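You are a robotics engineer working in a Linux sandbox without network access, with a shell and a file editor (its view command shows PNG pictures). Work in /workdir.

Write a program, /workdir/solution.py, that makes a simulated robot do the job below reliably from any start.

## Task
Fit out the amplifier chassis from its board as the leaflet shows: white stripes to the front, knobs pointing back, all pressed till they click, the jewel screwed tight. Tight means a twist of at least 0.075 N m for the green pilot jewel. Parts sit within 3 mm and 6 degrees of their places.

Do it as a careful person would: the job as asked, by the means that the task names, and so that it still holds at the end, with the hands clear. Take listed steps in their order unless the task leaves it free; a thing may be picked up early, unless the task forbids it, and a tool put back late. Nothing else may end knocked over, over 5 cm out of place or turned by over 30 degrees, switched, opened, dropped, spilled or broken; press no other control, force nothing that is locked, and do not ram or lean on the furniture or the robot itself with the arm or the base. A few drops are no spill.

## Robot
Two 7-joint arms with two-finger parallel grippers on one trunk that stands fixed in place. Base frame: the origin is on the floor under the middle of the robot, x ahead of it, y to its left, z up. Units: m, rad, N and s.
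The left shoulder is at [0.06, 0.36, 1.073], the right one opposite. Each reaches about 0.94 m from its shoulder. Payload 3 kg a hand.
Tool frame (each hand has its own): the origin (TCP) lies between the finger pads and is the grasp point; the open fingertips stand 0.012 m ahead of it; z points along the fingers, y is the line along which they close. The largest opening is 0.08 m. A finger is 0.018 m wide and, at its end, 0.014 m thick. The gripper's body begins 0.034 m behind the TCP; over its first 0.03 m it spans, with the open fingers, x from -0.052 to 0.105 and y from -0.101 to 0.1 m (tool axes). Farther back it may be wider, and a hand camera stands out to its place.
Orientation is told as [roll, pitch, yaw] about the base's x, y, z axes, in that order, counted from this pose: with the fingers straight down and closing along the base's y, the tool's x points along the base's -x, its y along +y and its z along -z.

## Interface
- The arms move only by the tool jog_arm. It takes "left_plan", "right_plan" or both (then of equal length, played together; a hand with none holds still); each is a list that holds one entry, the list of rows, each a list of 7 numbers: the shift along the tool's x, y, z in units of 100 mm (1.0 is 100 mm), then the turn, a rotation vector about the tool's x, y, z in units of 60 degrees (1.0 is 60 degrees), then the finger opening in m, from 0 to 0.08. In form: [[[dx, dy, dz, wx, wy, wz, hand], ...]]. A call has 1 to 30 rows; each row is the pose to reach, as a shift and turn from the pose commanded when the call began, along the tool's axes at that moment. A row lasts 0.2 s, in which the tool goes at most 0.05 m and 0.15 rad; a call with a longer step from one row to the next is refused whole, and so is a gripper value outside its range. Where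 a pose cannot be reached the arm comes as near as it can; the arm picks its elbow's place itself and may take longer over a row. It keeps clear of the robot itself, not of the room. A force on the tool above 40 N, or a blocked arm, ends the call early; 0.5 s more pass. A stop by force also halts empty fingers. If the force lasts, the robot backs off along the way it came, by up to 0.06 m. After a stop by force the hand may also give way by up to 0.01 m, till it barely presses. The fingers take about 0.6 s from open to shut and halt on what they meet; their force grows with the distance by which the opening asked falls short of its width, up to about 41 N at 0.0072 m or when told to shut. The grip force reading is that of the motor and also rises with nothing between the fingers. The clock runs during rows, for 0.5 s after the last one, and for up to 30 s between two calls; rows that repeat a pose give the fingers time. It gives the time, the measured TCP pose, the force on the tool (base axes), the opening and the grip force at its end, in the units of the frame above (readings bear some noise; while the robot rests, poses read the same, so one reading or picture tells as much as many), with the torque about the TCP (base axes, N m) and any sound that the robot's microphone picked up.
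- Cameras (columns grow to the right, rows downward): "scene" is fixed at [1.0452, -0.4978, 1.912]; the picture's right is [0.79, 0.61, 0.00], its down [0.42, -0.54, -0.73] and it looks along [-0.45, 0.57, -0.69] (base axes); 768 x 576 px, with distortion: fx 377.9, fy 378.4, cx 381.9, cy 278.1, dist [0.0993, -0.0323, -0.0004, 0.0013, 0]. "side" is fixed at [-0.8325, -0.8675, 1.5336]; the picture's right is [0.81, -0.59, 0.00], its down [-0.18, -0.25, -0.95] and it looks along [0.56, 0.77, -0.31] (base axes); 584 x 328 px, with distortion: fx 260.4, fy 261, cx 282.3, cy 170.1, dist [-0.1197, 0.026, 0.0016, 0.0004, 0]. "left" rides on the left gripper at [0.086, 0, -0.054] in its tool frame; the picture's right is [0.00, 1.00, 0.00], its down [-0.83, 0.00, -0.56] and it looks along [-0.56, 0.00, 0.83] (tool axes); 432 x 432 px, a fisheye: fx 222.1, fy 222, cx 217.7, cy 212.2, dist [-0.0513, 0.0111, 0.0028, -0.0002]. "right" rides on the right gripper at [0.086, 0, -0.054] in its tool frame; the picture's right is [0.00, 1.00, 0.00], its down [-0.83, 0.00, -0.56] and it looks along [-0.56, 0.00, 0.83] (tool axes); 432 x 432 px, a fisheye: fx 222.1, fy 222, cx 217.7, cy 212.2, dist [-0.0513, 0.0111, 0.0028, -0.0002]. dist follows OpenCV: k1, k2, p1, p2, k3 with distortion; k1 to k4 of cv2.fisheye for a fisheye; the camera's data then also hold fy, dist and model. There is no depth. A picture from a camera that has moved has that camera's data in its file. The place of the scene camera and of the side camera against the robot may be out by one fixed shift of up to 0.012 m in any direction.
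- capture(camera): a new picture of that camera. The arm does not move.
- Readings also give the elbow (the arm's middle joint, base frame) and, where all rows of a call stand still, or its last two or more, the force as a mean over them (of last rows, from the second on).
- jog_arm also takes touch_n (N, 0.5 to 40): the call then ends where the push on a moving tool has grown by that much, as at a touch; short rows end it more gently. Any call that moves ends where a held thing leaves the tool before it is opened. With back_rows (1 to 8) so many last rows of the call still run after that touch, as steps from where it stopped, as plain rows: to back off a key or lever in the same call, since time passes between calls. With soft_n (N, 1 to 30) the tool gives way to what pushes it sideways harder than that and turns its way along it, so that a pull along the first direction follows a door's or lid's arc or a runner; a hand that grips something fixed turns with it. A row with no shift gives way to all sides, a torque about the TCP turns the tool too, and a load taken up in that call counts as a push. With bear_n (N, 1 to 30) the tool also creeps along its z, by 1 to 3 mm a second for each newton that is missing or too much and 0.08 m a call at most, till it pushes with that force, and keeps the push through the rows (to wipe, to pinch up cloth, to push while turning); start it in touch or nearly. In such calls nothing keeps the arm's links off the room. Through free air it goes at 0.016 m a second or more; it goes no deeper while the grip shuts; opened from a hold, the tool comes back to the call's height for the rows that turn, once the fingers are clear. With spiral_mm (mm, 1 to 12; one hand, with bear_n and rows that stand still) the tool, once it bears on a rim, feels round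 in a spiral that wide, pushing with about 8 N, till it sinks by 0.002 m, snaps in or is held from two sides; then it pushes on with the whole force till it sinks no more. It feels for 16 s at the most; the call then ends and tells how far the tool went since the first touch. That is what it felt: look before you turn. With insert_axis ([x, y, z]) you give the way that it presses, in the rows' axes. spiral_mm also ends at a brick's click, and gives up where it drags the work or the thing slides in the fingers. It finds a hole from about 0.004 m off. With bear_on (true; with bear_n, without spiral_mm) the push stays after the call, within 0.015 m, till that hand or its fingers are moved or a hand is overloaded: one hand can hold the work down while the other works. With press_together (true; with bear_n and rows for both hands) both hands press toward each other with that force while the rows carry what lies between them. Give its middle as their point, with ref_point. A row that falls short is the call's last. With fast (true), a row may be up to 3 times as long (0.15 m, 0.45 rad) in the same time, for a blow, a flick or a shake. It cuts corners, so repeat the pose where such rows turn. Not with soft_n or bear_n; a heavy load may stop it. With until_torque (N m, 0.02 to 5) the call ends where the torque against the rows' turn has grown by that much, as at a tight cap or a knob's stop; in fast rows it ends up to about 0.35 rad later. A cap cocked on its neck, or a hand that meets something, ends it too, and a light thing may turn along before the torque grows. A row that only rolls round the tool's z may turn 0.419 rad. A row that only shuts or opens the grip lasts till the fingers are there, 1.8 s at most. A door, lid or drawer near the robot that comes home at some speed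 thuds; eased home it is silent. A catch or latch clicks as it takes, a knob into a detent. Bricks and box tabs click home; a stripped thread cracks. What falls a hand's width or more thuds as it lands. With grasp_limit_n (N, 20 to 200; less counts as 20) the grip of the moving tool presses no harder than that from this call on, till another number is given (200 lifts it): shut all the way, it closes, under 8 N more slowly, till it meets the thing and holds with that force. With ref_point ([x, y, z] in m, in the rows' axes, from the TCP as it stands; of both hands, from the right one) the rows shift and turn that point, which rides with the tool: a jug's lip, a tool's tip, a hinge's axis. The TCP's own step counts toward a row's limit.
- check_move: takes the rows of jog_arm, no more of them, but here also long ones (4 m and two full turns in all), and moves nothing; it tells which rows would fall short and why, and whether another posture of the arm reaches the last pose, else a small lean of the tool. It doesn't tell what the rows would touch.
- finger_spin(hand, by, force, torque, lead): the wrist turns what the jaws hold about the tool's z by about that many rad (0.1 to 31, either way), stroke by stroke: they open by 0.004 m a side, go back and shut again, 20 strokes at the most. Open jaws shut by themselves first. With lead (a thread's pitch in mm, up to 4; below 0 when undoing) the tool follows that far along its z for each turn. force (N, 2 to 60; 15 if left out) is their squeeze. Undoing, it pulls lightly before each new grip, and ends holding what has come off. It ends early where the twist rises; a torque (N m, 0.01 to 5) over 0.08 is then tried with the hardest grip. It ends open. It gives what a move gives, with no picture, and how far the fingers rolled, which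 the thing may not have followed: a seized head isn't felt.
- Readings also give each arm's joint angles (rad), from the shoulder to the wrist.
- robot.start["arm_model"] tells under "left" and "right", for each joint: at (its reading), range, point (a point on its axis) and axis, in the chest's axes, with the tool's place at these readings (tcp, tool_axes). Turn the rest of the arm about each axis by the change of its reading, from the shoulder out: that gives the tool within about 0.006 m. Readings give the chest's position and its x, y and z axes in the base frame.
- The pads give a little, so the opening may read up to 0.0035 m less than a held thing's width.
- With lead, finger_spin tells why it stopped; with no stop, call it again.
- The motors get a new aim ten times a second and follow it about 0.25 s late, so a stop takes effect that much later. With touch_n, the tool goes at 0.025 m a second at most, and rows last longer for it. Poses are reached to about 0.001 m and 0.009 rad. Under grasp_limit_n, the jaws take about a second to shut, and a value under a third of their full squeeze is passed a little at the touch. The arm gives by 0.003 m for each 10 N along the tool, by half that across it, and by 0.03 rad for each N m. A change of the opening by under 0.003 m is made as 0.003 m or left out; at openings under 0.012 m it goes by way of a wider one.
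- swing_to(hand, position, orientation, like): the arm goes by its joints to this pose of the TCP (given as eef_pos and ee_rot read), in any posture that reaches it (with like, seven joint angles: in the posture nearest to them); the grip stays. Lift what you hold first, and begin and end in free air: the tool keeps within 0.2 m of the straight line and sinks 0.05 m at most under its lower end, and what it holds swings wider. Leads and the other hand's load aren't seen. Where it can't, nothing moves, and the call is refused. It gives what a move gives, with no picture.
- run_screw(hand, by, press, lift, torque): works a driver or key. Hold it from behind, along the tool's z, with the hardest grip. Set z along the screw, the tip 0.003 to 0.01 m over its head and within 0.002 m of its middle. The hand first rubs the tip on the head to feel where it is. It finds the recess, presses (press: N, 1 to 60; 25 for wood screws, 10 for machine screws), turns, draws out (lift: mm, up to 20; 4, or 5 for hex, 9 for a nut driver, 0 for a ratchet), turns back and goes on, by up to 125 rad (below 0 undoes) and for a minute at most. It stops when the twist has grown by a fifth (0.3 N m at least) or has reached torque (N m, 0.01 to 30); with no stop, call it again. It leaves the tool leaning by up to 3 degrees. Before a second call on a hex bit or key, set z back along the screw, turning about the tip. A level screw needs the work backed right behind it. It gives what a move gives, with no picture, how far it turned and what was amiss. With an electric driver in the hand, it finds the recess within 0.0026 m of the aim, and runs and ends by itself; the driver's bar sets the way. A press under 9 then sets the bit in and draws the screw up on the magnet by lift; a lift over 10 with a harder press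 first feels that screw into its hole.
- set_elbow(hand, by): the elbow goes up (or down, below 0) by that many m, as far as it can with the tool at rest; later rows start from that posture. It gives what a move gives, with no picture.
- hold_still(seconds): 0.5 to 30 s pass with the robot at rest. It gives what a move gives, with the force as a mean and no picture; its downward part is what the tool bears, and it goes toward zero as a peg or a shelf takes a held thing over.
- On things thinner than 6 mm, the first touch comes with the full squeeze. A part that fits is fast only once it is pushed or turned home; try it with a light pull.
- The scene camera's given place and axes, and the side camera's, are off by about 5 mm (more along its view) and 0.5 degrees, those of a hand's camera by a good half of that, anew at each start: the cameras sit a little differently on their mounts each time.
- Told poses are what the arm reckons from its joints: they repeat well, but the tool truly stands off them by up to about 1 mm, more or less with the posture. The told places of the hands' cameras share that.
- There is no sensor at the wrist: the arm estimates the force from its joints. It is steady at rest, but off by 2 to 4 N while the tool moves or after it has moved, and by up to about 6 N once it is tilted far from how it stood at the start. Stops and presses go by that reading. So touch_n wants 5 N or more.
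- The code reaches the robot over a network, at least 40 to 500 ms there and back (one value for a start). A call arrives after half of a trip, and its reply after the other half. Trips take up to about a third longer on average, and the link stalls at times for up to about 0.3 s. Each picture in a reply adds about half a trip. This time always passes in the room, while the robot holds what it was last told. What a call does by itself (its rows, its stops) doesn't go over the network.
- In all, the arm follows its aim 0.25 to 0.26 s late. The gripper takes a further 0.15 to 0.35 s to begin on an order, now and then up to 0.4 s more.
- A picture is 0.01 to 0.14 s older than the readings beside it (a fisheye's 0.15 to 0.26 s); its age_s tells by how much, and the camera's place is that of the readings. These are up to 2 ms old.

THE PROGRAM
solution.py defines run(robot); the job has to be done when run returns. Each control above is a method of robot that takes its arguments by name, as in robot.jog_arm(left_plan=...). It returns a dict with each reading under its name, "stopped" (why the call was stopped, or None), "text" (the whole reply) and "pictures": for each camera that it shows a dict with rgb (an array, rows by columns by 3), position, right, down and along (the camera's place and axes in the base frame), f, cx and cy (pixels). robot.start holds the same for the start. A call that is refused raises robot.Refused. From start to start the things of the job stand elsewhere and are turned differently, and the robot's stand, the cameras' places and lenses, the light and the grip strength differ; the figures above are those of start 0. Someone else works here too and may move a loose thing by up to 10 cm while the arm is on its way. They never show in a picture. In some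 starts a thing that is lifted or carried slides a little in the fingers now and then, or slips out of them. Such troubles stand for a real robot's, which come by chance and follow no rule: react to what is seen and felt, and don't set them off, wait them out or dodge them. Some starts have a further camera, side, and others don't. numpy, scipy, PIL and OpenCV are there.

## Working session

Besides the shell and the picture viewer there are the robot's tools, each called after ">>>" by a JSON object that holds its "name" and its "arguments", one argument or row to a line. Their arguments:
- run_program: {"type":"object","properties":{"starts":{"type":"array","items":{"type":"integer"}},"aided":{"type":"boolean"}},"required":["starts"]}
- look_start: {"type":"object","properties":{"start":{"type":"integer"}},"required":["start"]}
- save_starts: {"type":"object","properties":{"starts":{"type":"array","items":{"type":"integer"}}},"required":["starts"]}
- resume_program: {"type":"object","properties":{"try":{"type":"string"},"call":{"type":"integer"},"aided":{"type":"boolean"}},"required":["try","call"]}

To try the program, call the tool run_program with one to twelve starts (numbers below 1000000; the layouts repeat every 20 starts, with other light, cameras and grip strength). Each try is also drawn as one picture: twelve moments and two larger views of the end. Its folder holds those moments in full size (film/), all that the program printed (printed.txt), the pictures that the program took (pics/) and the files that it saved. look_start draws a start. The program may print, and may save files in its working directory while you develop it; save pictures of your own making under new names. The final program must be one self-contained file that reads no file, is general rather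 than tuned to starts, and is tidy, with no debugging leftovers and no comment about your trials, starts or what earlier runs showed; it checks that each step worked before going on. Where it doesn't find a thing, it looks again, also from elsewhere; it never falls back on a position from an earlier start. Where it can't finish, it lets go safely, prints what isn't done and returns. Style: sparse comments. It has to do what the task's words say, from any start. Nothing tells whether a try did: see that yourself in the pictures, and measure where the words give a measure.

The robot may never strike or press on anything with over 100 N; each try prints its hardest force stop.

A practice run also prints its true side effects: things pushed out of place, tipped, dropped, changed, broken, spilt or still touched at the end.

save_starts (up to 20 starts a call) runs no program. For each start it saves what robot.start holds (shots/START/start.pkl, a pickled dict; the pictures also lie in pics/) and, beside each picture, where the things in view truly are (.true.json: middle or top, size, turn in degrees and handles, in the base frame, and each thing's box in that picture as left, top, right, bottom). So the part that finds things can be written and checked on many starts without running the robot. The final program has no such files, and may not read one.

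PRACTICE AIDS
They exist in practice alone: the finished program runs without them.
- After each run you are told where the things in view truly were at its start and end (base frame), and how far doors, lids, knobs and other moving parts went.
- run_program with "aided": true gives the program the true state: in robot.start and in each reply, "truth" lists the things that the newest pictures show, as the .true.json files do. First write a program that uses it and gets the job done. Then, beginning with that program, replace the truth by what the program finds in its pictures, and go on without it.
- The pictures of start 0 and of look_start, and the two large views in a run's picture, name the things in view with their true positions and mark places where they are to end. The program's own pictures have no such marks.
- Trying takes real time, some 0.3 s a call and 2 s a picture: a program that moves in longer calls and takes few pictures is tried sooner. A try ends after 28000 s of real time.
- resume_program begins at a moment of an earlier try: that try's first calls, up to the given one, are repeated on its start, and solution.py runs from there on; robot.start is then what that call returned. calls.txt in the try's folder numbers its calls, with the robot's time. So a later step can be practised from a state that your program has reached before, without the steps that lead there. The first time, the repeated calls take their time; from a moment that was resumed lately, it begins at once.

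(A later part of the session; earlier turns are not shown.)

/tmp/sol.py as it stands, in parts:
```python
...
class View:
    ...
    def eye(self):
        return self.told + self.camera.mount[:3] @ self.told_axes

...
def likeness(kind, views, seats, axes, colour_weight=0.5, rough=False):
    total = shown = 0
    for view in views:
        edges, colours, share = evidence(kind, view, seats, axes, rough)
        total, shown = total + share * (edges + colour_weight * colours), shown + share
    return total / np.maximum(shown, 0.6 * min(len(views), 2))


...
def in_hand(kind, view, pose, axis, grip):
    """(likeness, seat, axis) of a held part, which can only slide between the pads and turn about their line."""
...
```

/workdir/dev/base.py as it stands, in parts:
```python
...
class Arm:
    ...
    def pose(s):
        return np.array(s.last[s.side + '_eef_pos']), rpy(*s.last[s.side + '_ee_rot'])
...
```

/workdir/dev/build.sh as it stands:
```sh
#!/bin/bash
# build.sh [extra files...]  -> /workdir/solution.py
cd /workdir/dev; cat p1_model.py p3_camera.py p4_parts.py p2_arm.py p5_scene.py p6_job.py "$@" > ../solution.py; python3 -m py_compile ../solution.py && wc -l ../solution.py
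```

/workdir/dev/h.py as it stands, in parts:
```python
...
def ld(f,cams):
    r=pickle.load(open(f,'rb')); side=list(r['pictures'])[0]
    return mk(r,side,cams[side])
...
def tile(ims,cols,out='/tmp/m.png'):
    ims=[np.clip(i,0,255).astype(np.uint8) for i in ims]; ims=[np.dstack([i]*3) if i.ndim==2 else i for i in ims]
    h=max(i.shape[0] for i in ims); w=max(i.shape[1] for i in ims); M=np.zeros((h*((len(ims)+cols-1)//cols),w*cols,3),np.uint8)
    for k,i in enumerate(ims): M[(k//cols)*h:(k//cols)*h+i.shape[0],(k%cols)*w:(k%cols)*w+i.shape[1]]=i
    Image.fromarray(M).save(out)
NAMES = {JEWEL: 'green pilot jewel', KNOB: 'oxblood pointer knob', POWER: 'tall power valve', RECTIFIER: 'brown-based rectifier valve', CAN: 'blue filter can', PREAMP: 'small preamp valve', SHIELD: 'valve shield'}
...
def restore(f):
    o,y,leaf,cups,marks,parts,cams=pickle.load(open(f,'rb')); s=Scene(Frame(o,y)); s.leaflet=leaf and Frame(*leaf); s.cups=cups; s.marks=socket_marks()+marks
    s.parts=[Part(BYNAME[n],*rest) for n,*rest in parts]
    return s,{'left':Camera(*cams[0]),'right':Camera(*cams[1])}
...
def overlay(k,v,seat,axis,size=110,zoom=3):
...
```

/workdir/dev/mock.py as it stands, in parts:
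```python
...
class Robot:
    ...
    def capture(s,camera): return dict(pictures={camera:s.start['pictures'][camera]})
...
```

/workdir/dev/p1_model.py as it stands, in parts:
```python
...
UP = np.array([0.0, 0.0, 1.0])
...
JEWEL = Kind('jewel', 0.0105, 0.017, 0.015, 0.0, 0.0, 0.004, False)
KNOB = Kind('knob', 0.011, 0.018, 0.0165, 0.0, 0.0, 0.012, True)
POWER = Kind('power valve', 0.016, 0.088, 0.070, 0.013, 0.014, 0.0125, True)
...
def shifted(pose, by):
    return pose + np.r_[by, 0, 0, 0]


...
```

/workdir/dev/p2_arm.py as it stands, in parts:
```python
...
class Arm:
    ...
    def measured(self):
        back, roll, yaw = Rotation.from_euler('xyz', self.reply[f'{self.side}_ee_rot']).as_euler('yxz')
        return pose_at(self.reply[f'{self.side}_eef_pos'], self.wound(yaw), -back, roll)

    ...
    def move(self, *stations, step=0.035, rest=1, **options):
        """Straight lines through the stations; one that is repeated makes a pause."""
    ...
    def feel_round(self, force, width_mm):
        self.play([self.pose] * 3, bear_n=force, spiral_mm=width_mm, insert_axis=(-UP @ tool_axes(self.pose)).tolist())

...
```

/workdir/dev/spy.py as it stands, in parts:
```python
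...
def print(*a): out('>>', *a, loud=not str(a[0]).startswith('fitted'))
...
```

```bash
cd /workdir; grep -v look_round runs/019_start12/log.txt | awk '$1>655' | cut -c1-230 | head -70
```

```text
 658.9 . r {'touch_n': 6} [ 745.7   25.  1007.9] [-0.5, -0.6, 0.2] 0.0277 stopped in row 16 (right hand): the force on the tool changed by as much as 
 661.3 . r {'touch_n': 14} [ 745.7   25.1 1007.8] [-0.4, 0.8, 0.5] 0.0277 stopped in row 8 (right hand): the force on the tool changed by as much as  
 678.9 . r {'bear_n': 30, 'spiral_mm': 4} [ 748.1   22.1 1007.1] [-3.6, -0.7, 7.4] 0.0273 the right tool went since the first touch: [0.0025, -0.0024, -0.0008] 
 678.9 >> the shield did not enter its place; trying again
 680.9 put_back !!
 700.6 check #56 (0s) strayed [('shield', 'err [0.8 1.1 0.6] truth yaw 5 tilt 0')]
 700.6 search ['shield']
 700.6   found shield [ 749.6 -172.   895.6] [0.0, 0.0, 1.0] err [-0.4  0.   0.6] truth yaw 5 tilt 0
 700.6 search #56 (1s) missing []
 700.6 plan #56 (0s) shield [ 749.6 -172.   895.6] right take/put/tilt/turn [ 50.  35.   5. 345.] rest None mark 0 0.00
 706.5 take shield #57 [ 749.7 -171.9  947.6][50  5  0] err [-0.3  0.1  0.6] truth yaw 5 tilt 0
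 718.6   inspect #58 (0s) tilt 5.0 grip 52.0 err [ 0.2 -0.3  1.2] truth yaw -10 tilt 0
 721.6 bring #58 (0s) home [746.8  24.7 997.6][35  5  0] chassis [765.3  49.9 943.6] -0.22 truth [764.5  50.  943. ] 0.0
 723.3 . r {'touch_n': 6} [ 747.1   24.9 1050.2] [0.1, -0.5, -0.5] 0.0273 stopped in row 5 (right hand): the force on the tool changed by as much as  
 743.7 . r {'bear_n': 8, 'spiral_mm': 4} [748.8  26.4 998.8] [-8.0, -7.3, 9.1] 0.0273 the right tool went since the first touch: [0.0021, 0.0017, -0.0005] 
 747.2 . r {'touch_n': 30} [748.7  26.  997.2] [-8.8, -3.7, 3.6] 0.0273 heard: snap stopped in row 14 (right hand): the force on the tool passed its limit at 4 !!
 751.5 confirm #59 (0s) shield err [ 0.2 -0.   0.6] truth yaw -12 tilt 0
 751.5 >> fitted the shield
 751.5 plan #59 (0s) shield [ 750.  -226.8  895.6] right take/put/tilt/turn [-40.  35.   0.  75.] rest None mark 0 0.00
 755.6 take shield #60 [ 749.8 -227.   947.6][-40   0   0] err [-0.2 -0.   0.6] truth yaw 0 tilt 0
 767.1   inspect #61 (0s) tilt -0.0 grip 52.0 err [-0.  -0.6  0.6] truth yaw 76 tilt 0
 768.8 bring #61 (0s) home [746.9 -30.2 997.6][35  0  0] chassis [765.5  49.9 943.6] -0.22 truth [764.5  50.  943. ] 0.0
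 772.8 . r {'touch_n': 6} [ 746.9  -29.5 1007.8] [-0.5, -0.4, -0.2] 0.0277 stopped in row 15 (right hand): the force on the tool changed by as much as 
 775.3 . r {'touch_n': 14} [ 746.8  -29.4 1007.8] [-0.2, -0.5, -0.3] 0.0277 stopped in row 9 (right hand): the force on the tool changed by as much as  
 783.8 . r {'bear_n': 30, 'spiral_mm': 4} [746.6 -30.4 997.6] [-7.6, -0.8, 2.2] 0.0277 the right tool went since the first touch: [0.0, -0.001, -0.0102] heard: snap stopped in row 3 (right hand): it sank and bears again, or is hel
 788.6 confirm #62 (0s) shield err [ 0.1 -0.1  0.6] truth yaw 79 tilt 0
 788.6 >> fitted the shield
 788.6 plan #62 (0s) shield [ 750.1 -281.5  895.6] right take/put/tilt/turn [ 0. 30.  0. 30.] rest None mark 0 0.00
 793.9 take shield #63 [ 750.  -281.7  947.6][0 0 0] err [0.  0.3 0.6] truth yaw 0 tilt 0
 806.0   inspect #64 (0s) tilt -0.0 grip 52.0 err [-0.1 -0.2  1. ] truth yaw 30 tilt 0
 807.8 bring #64 (0s) home [747.2 -85.  997.6][30  0  0] chassis [765.6  49.9 943.6] -0.23 truth [764.5  50.  943. ] 0.0
 811.9 . r {'touch_n': 6} [747.3 -84.8 999. ] [-0.9, 0.4, 0.5] 0.0285 stopped in row 16 (right hand): the force on the tool changed by as much as 
 815.9 . r {'touch_n': 30} [747.8 -84.5 997.7] [-2.1, -0.3, 1.7] 0.0285 heard: snap stopped in row 16 (right hand): the force on the tool changed by as much as 
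 819.9 confirm #65 (0s) shield err [ 0.1 -0.1  0.6] truth yaw 30 tilt 0
 819.9 >> fitted the shield
```

```bash
cd /workdir; for r in 012_start3 013_start6 013_start5 013_start11 013_start15; do echo == $r; ls runs/$r | grep -v pkl | tr '\n' ' '; echo; grep -n -i -E 'left the|slip|slid|thud|heard: [^s]|lost' runs/$r/*.txt | cut -c1-330 | head -5; done
```

```text
== 012_start3
calib.pk calls.txt film film.png pics printed.txt solution.py 
runs/012_start3/printed.txt:67:  travel: t=209.4 p=[0.8272, 0.2891, 1.1056] F=[1.1, -0.9, -1.5] w=0.0 stopped in row 4 (left hand): the held thing left the tool; the commanded pose is now the measured one
== 013_start6
calib.pk calls.txt film film.png log.txt pics printed.txt solution.py 
runs/013_start6/log.txt:67:  travel: t=295.6 p=[0.826, 0.2899, 0.9979] F=[-0.5, 0.0, -0.2] w=0.0 stopped in row 6 (left hand): the held thing left the tool; the commanded pose is now the measured one
runs/013_start6/log.txt:69:  LOST !!!!: t=298.9 p=[0.826, 0.29, 0.9979] F=[-0.5, 0.2, -0.2] w=0.0
runs/013_start6/log.txt:70:    true lost power valve #24: off [  1.   83.  -68.9] yaw 175.0 tilt 92 !!!!
runs/013_start6/printed.txt:3:  LOST !!!!: t=298.9 p=[0.826, 0.29, 0.9979] F=[-0.5, 0.2, -0.2] w=0.0
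runs/013_start6/printed.txt:4:    true lost power valve #24: off [  1.   83.  -68.9] yaw 175.0 tilt 92 !!!!
== 013_start5
calib.pk calls.txt film film.png log.txt pics printed.txt solution.py 
runs/013_start5/log.txt:167:  travel: t=398.7 p=[0.7507, -0.2272, 1.0645] F=[-1.0, -0.1, -0.6] w=0.0 stopped in row 4 (right hand): the held thing left the tool; the commanded pose is now the measured one
runs/013_start5/log.txt:169:  LOST !!!!: t=401.3 p=[0.7507, -0.2271, 1.0644] F=[-1.1, -0.1, -0.5] w=0.0
runs/013_start5/log.txt:170:    true lost shield #56: off [  -0.7  -54.9 -117.4] yaw -90.0 tilt 0 !!!!
runs/013_start5/printed.txt:3:  LOST !!!!: t=401.3 p=[0.7507, -0.2271, 1.0644] F=[-1.1, -0.1, -0.5] w=0.0
runs/013_start5/printed.txt:4:    true lost shield #56: off [  -0.7  -54.9 -117.4] yaw -90.0 tilt 0 !!!!
== 013_start11
calib.pk calls.txt film film.png log.txt pics printed.txt solution.py 
== 013_start15
calib.pk calls.txt film film.png log.txt pics printed.txt solution.py 
```

```bash
cd /workdir; sed -n 62,68p runs/012_start3/printed.txt | cut -c1-200; echo; sed -n 62,68p runs/013_start6/log.txt | cut -c1-200; echo; sed -n 162,168p runs/013_start5/log.txt | cut -c1-200; grep -n '!!' runs/013_start11/log.txt runs/013_start15/log.txt | cut -c1-220; for r in 012_start3 013_start6 013_start5; do tail -6 runs/$r/calls.txt | cut -c1-200; done
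```

```text
    true hover #25: off [0. 0. 0.] yaw -115.0 tilt 0 
  grip: t=206.2 p=[0.8271, 0.2893, 0.9789] F=[-0.5, 0.0, -1.2] w=0.0316
  lift: t=208.0 p=[0.8269, 0.2893, 1.0041] F=[-0.7, 0.4, -2.3] w=0.0316
    true lifted #26: off [ 0.1 -0.3 -0.1] yaw -115.0 tilt 0 
  TRAVEL False 0.0010871402628512827 1.1360000000000001 [0.827 0.289 1.136] [0.817 0.02  1.121]
  travel: t=209.4 p=[0.8272, 0.2891, 1.1056] F=[1.1, -0.9, -1.5] w=0.0 stopped in row 4 (left hand): the held thing left the tool; the commanded pose is now the measured one
    true over #27: off [  66.8   20.9 -185.6] yaw -53.0 tilt 104 !!!!

    true hover power valve #21: off [2. 0. 0.] yaw -110.0 tilt 0 
  grip: t=291.0 p=[0.8272, 0.365, 0.9793] F=[-1.1, -0.4, -1.4] w=0.0317
  lift: t=293.1 p=[0.8274, 0.365, 1.0046] F=[0.8, 0.3, -1.7] w=0.0317
    true lifted power valve #22: off [-0.4  0.  -0.6] yaw -110.0 tilt 0 
  TRAVEL !!!! False 0.025536723783736837 [0.827 0.365 1.004] [0.826 0.29  0.998]
  travel: t=295.6 p=[0.826, 0.2899, 0.9979] F=[-0.5, 0.0, -0.2] w=0.0 stopped in row 6 (left hand): the held thing left the tool; the commanded pose is now the measured one
    true over power valve #23: off [  0.   83.1 -68.9] yaw 175.0 tilt 92 !!!!

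  grip: t=395.6 p=[0.75, -0.2269, 0.9469] F=[-0.3, -2.3, -0.9] w=0.0281
  lift: t=396.8 p=[0.7511, -0.2263, 0.9589] F=[-1.1, -0.3, -0.4] w=0.0281
    true lifted shield #54: off [-0.1  0.3  0.1] yaw -90.0 tilt 0 
  OFFSET [-0.5  2.   0. ] 2.1
  TRAVEL !!!! False 0.014929377735262261 [ 0.75  -0.227  1.069] [ 0.74650581 -0.02795898  1.069     ]
  travel: t=398.7 p=[0.7507, -0.2272, 1.0645] F=[-1.0, -0.1, -0.6] w=0.0 stopped in row 4 (right hand): the held thing left the tool; the commanded pose is now the measured one
    true over shield #55: off [  -0.7  -54.8 -117.5] yaw -90.0 tilt 0 !!!!
runs/013_start11/log.txt:34:    true over knob #11: off [ 0.9 -2.3 -0.2] yaw -90.0 tilt 5 !!!!
runs/013_start11/log.txt:42:    true hover knob #13: off [ 21. -50.   0.] yaw -116.0 tilt 0 !!!!
runs/013_start11/log.txt:168:  NOSNAP !!!! shield
runs/013_start11/log.txt:170:    true done shield #53: off [ 1.  3. 11.] yaw -113.0 tilt 2 !!!!
runs/013_start15/log.txt:10:    true done jewel #4: off [-1. -3.  0.] yaw -112.0 tilt 0 !!!!
runs/013_start15/log.txt:48:  NOSNAP !!!! knob
runs/013_start15/log.txt:141:    true lifted preamp valve #46: off [ -0.1   0.4 -11. ] yaw -90.0 tilt 1 !!!!
runs/013_start15/log.txt:143:    true over preamp valve #47: off [  0.    1.1 -10.6] yaw -49.0 tilt 2 !!!!
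255 437.5 s jog_arm
256 441.7 s jog_arm
257 443.1 s jog_arm
258 444.4 s jog_arm
259 444.5 s capture
260 448.1 s jog_arm
241 548.5 s jog_arm
242 550.2 s jog_arm
243 551.9 s jog_arm
244 553.1 s jog_arm
245 553.5 s capture
246 556.9 s jog_arm
258 424.4 s jog_arm
259 425.4 s jog_arm
260 425.4 s capture
261 428.4 s jog_arm
262 429.4 s jog_arm
263 430.4 s jog_arm
```

```bash
cd /workdir/dev; cat > /tmp/a.py <<'E'
from h import *
d='/workdir/runs/019_start12'
s,cams=restore(d+'/end.pk'); ims=[]
for n,kind,tilt in ((21,KNOB,20),(24,KNOB,10),(27,POWER,15),(18,JEWEL,0)):
    v=ld(f'{d}/v{n:03d}.pkl',cams)
    t=min([t for t in v.r['truth'] if t['name']==NAMES[kind]],key=lambda t:np.linalg.norm(t['centre']-v.p))
    seat=v.p-kind.grip*UP
    sc,se,ax=in_hand(kind,v,v.pose,UP,kind.grip)
    print(n,t['centre'],v.p,sc,(se-seat)*1000,ax,likeness(kind,[v],seat[None],UP[None],0.3),likeness(kind,[v],seat[None],UP[None],1),likeness(kind,[v],se[None],ax[None],1))
    ims+=[overlay(kind,v,seat,UP),overlay(kind,v,se,ax)]
tile(ims,4)
E
python3 /tmp/a.py 2>&1 || (cp /tmp/a.py ./a_tmp.py; python3 a_tmp.py; rm a_tmp.py)
```

```text
Traceback (most recent call last):
  File "/tmp/a.py", line 1, in <module>
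    from h import *
ModuleNotFoundError: No module named 'h'
21 [0.698, 0.0, 0.972] [0.7  0.   0.98] 0.7619881942275135 [ 1.68  0.31 -2.43] [ 0.1  -0.17  0.98] [0.47] [0.75] [1.25]
24 [0.697, -0.06, 0.972] [ 0.7  -0.06  0.98] 0.5472057700229497 [ 2.37  2.8  -2.45] [0.05 0.03 1.  ] [0.44] [0.69] [0.87]
27 [0.815, 0.091, 1.014] [0.82 0.09 1.05] 0.664332135670384 [ 0.73 -0.13 -1.72] [-0.    0.01  1.  ] [0.5] [0.98] [1.17]
18 [0.698, 0.16, 0.968] [0.7  0.16 0.97] 0.6194475572514979 [ 1.17  0.25 -0.37] [ 0. -0.  1.] [0.51] [0.87] [0.98]
```

View /tmp/m.png

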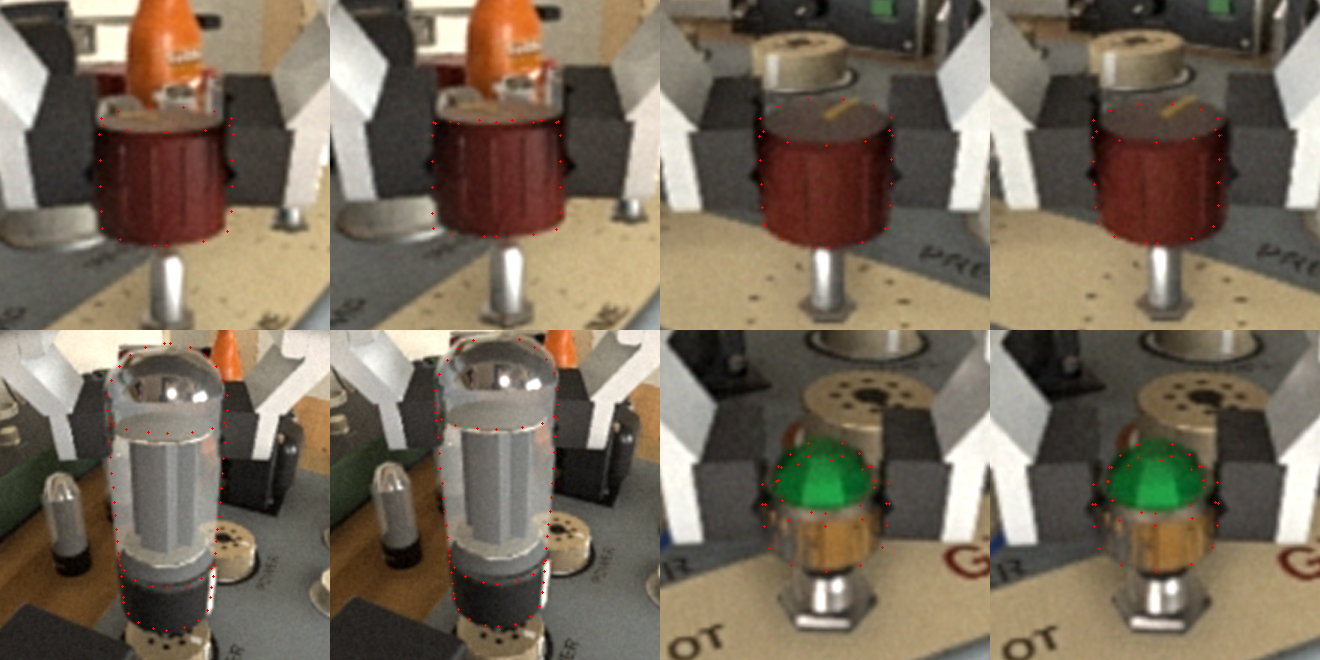

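```bash
cd /workdir; awk '$2>803 && $2<813' runs/019_start12/calls.txt; cat > dev/exp.py <<'E'


def run(robot):
    arm = Arm(robot, 'right'); arm.opening = 0.0
    np.set_printoptions(precision=1, suppress=True)
    start = arm.pose.copy(); print('start', start[:3] * 1000, np.degrees(start[3:]))
    home = start.copy(); home[:3] = 0.7472, -0.085, 0.9976
    arm.move(shifted(home, 0.013 * UP), step=0.006, touch_n=6)
    def peck(d):
        arm.move(shifted(home, [*d, 0.0125]), step=0.01)
        arm.move(shifted(home, [*d, 0.005]), step=0.004, rest=0, touch_n=6)
        g = arm.measured()[2] - home[2]
        return g
    def up():
        p = arm.pose.copy(); p[2] = home[2] + 0.0125; arm.move(p, step=0.01, rest=0)
    for ax in (0, 1):
        res = []
        for o in (-1.6, -1.2, -0.8, -0.4, 0, 0.4, 0.8, 1.2, 1.6):
            d = np.eye(2)[ax] * o / 1000; g = peck(d); res.append(f'{o}:{g*1000:.1f}({(arm.measured()-home)[ax]*1000:.1f})'); up()
        print('axis', ax, *res)
    for w, force in ((2, 8), (4, 8), (3, 4)):
        for d in ((-1.8, -0.6), (1.2, 1.4), (0.6, -1.9)):
            g = peck(np.array(d) / 1000); t = arm.reply['time']
            arm.feel_round(force, w)
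            print('spiral', w, force, d, f'{g*1000:.1f}', (arm.measured() - home)[:3] * 1000, f"{arm.reply['time']-t:.0f}s", arm.reply.get('heard'), str(arm.reply['stopped'])[30:90], arm.reply['right_wrist_force'])
            up()
            r = robot.capture(camera='right')
            print('    ', [(t['centre'], t['tilt']) for t in r['truth'] if t['name'] == 'valve shield' and t['centre'][2] > 0.982], arm.measured()[:3] * 1000)
E
dev/build.sh exp.py
```

```text
350 804.9 s jog_arm
351 806.0 s jog_arm
352 806.3 s capture
353 807.8 s jog_arm
354 811.9 s jog_arm
1474 ../solution.py
```

>>> {"name": "resume_program", "arguments": {
  "try": "019_start12",
  "call": 353,
  "aided": true
}}

```text
start 12: the program ran to its end; ended at 970 s after 100 calls; force stops 1, the hardest at 41 N; side effects: va shield2 is still touched; picture: runs/020_start12/film.png
truly, at the start (base frame, m): blue filter can middle [0.75, 0.365, 0.934], turned -65.0 degrees; brown-based rectifier valve middle [0.75, 0.29, 0.937], turned -120.0 degrees; tall power valve middle [0.825, 0.29, 0.947], turned -75.0 degrees; tall power valve middle [0.825, 0.365, 0.947], turned -110.0 degrees; small preamp valve middle [0.825, -0.172, 0.924], turned -90.0 degrees; small preamp valve middle [0.825, -0.227, 0.924], turned -90.0 degrees; small preamp valve middle [0.825, -0.282, 0.924], turned -90.0 degrees; valve shield middle [0.75, -0.172, 0.926], turned -90.0 degrees; valve shield middle [0.75, -0.227, 0.926], turned -90.0 degrees; valve shield middle [0.75, -0.282, 0.926], turned -90.0 degrees; oxblood pointer knob middle [0.68, 0.29, 0.904], turned -50.0 degrees; oxblood pointer knob middle [0.68, 0.365, 0.904], turned -115.0 degrees; green pilot jewel middle [0.68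, -0.225, 0.903], turned -90.0 degrees; amplifier chassis middle [0.763, 0.05, 0.954], turned -90.0 degrees; amplifier kit board middle [0.755, 0.05, 0.894], turned -90.0 degrees
truly, at the end (base frame, m): blue filter can middle [0.747, 0.195, 0.982], turned -91.0 degrees; brown-based rectifier valve middle [0.747, 0.125, 0.985], turned -90.0 degrees; tall power valve middle [0.816, 0.09, 0.995], turned -88.0 degrees; tall power valve middle [0.816, 0.02, 0.995], turned -89.0 degrees; small preamp valve middle [0.748, 0.025, 0.975], turned -97.0 degrees; small preamp valve middle [0.747, -0.029, 0.975], turned -31.0 degrees; small preamp valve middle [0.747, -0.085, 0.975], turned -89.0 degrees; valve shield middle [0.747, 0.025, 0.976], turned -102.0 degrees; valve shield middle [0.747, -0.03, 0.976], turned -11.0 degrees; valve shield middle [0.747, -0.086, 0.991], turned -60.0 degrees; oxblood pointer knob middle [0.697, 0.0, 0.954], turned -93.0 degrees; oxblood pointer knob middle [0.697, -0.06, 0.954], turned -90.0 degrees; green pilot jewel middle [0.697, 0.16, 0.955], turned -136.0 degrees; amplifier chassis middle [0.763, 0.05, 0.954], turned -90.0 degrees; amplifier kit board middle [0.755, 0.05, 0.894], turned -90.0 degrees; amplifier valve middle [0.94, -0.08, 0.921], turned -180.0 degrees
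truly, parts that move: flux cleaner spray trigger turns from 0 (shut) to 20 (open) degrees: -0 at the start, -0 to -0 on the way, -0 at the end
start [ 747.2  -85.3 1058.9] [29.9  0.  -0.1]
axis 0 -1.6:9.9(-1.5) -1.2:9.8(-1.5) -0.8:9.7(-0.7) -0.4:9.7(-0.6) 0:9.5(-0.6) 0.4:5.1(0.4) 0.8:4.9(0.4) 1.2:4.9(0.4) 1.6:9.8(1.0)
axis 1 -1.6:9.5(-1.6) -1.2:9.2(-1.3) -0.8:9.1(-0.2) -0.4:8.8(-0.1) 0:8.9(0.0) 0.4:8.7(0.0) 0.8:8.6(1.2) 1.2:8.7(0.9) 1.6:8.6(1.2)
spiral 2 8 (-1.8, -0.6) 8.4 [ 0.8 -0.9 -0.2] 4s None  it sank and bears again, or is held from two sides; the com [-0.4, -0.5, 0.4]
     [([0.747, -0.086, 0.989], 2)] [ 747.9  -86.2 1009.3]
spiral 2 8 (1.2, 1.4) 8.3 [ 1.5 -0.8 -0.5] 8s None  it sank and bears again, or is held from two sides; the com [-0.6, -0.5, 1.1]
     [([0.748, -0.086, 0.99], 1)] [ 748.9  -85.8 1009.5]
spiral 2 8 (0.6, -1.9) 7.8 [ 0.9 -1.3 -0.8] 11s None  it sank and bears again, or is held from two sides; the com [-0.8, 1.4, 0.8]
     [([0.748, -0.086, 0.991], 2)] [ 748.7  -86.8 1010.2]
spiral 4 8 (-1.8, -0.6) 7.5 [ 0.9 -0.2 -0.8] 4s None  it sank and bears again, or is held from two sides; the com [-2.7, 1.6, 0.8]
     [([0.747, -0.086, 0.991], 1)] [ 747.8  -85.3 1010.1]
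spiral 4 8 (1.2, 1.4) 7.8 [ 2.4 -0.9 -1.1] 9s None  it sank and bears again, or is held from two sides; the com [-1.1, 0.7, 0.8]
     [([0.748, -0.086, 0.99], 2)] [ 749.5  -86.  1008.8]
spiral 4 8 (0.6, -1.9) 7.2 [ 0.9  1.1 -1.4] 6s None  it sank and bears again, or is held from two sides; the com [-1.2, -0.9, 0.0]
     [([0.747, -0.085, 0.991], 1)] [ 748.5  -83.9 1009.4]
spiral 3 4 (-1.8, -0.6) 7.2 [ 1.5  2.  -1.5] 7s None  it sank and bears again, or is held from two sides; the com [-1.4, 0.1, 0.1]
     [([0.747, -0.084, 0.991], 2)] [ 748.7  -83.3 1009.7]
spiral 3 4 (1.2, 1.4) 4.8 [ 0.1 -0.2 -1.5] 5s None  it sank and bears again, or is held from two sides; the com [-1.1, 0.9, -0.8]
     [([0.746, -0.085, 0.991], 2)] [ 746.9  -85.  1010.2]
spiral 3 4 (0.6, -1.9) 7.2 [ 0.8  0.  -1.6] 4s None  it sank and bears again, or is held from two sides; the com [-0.1, 3.4, 0.5]
     [([0.747, -0.086, 0.991], 1)] [ 748.   -85.  1009.6]
```

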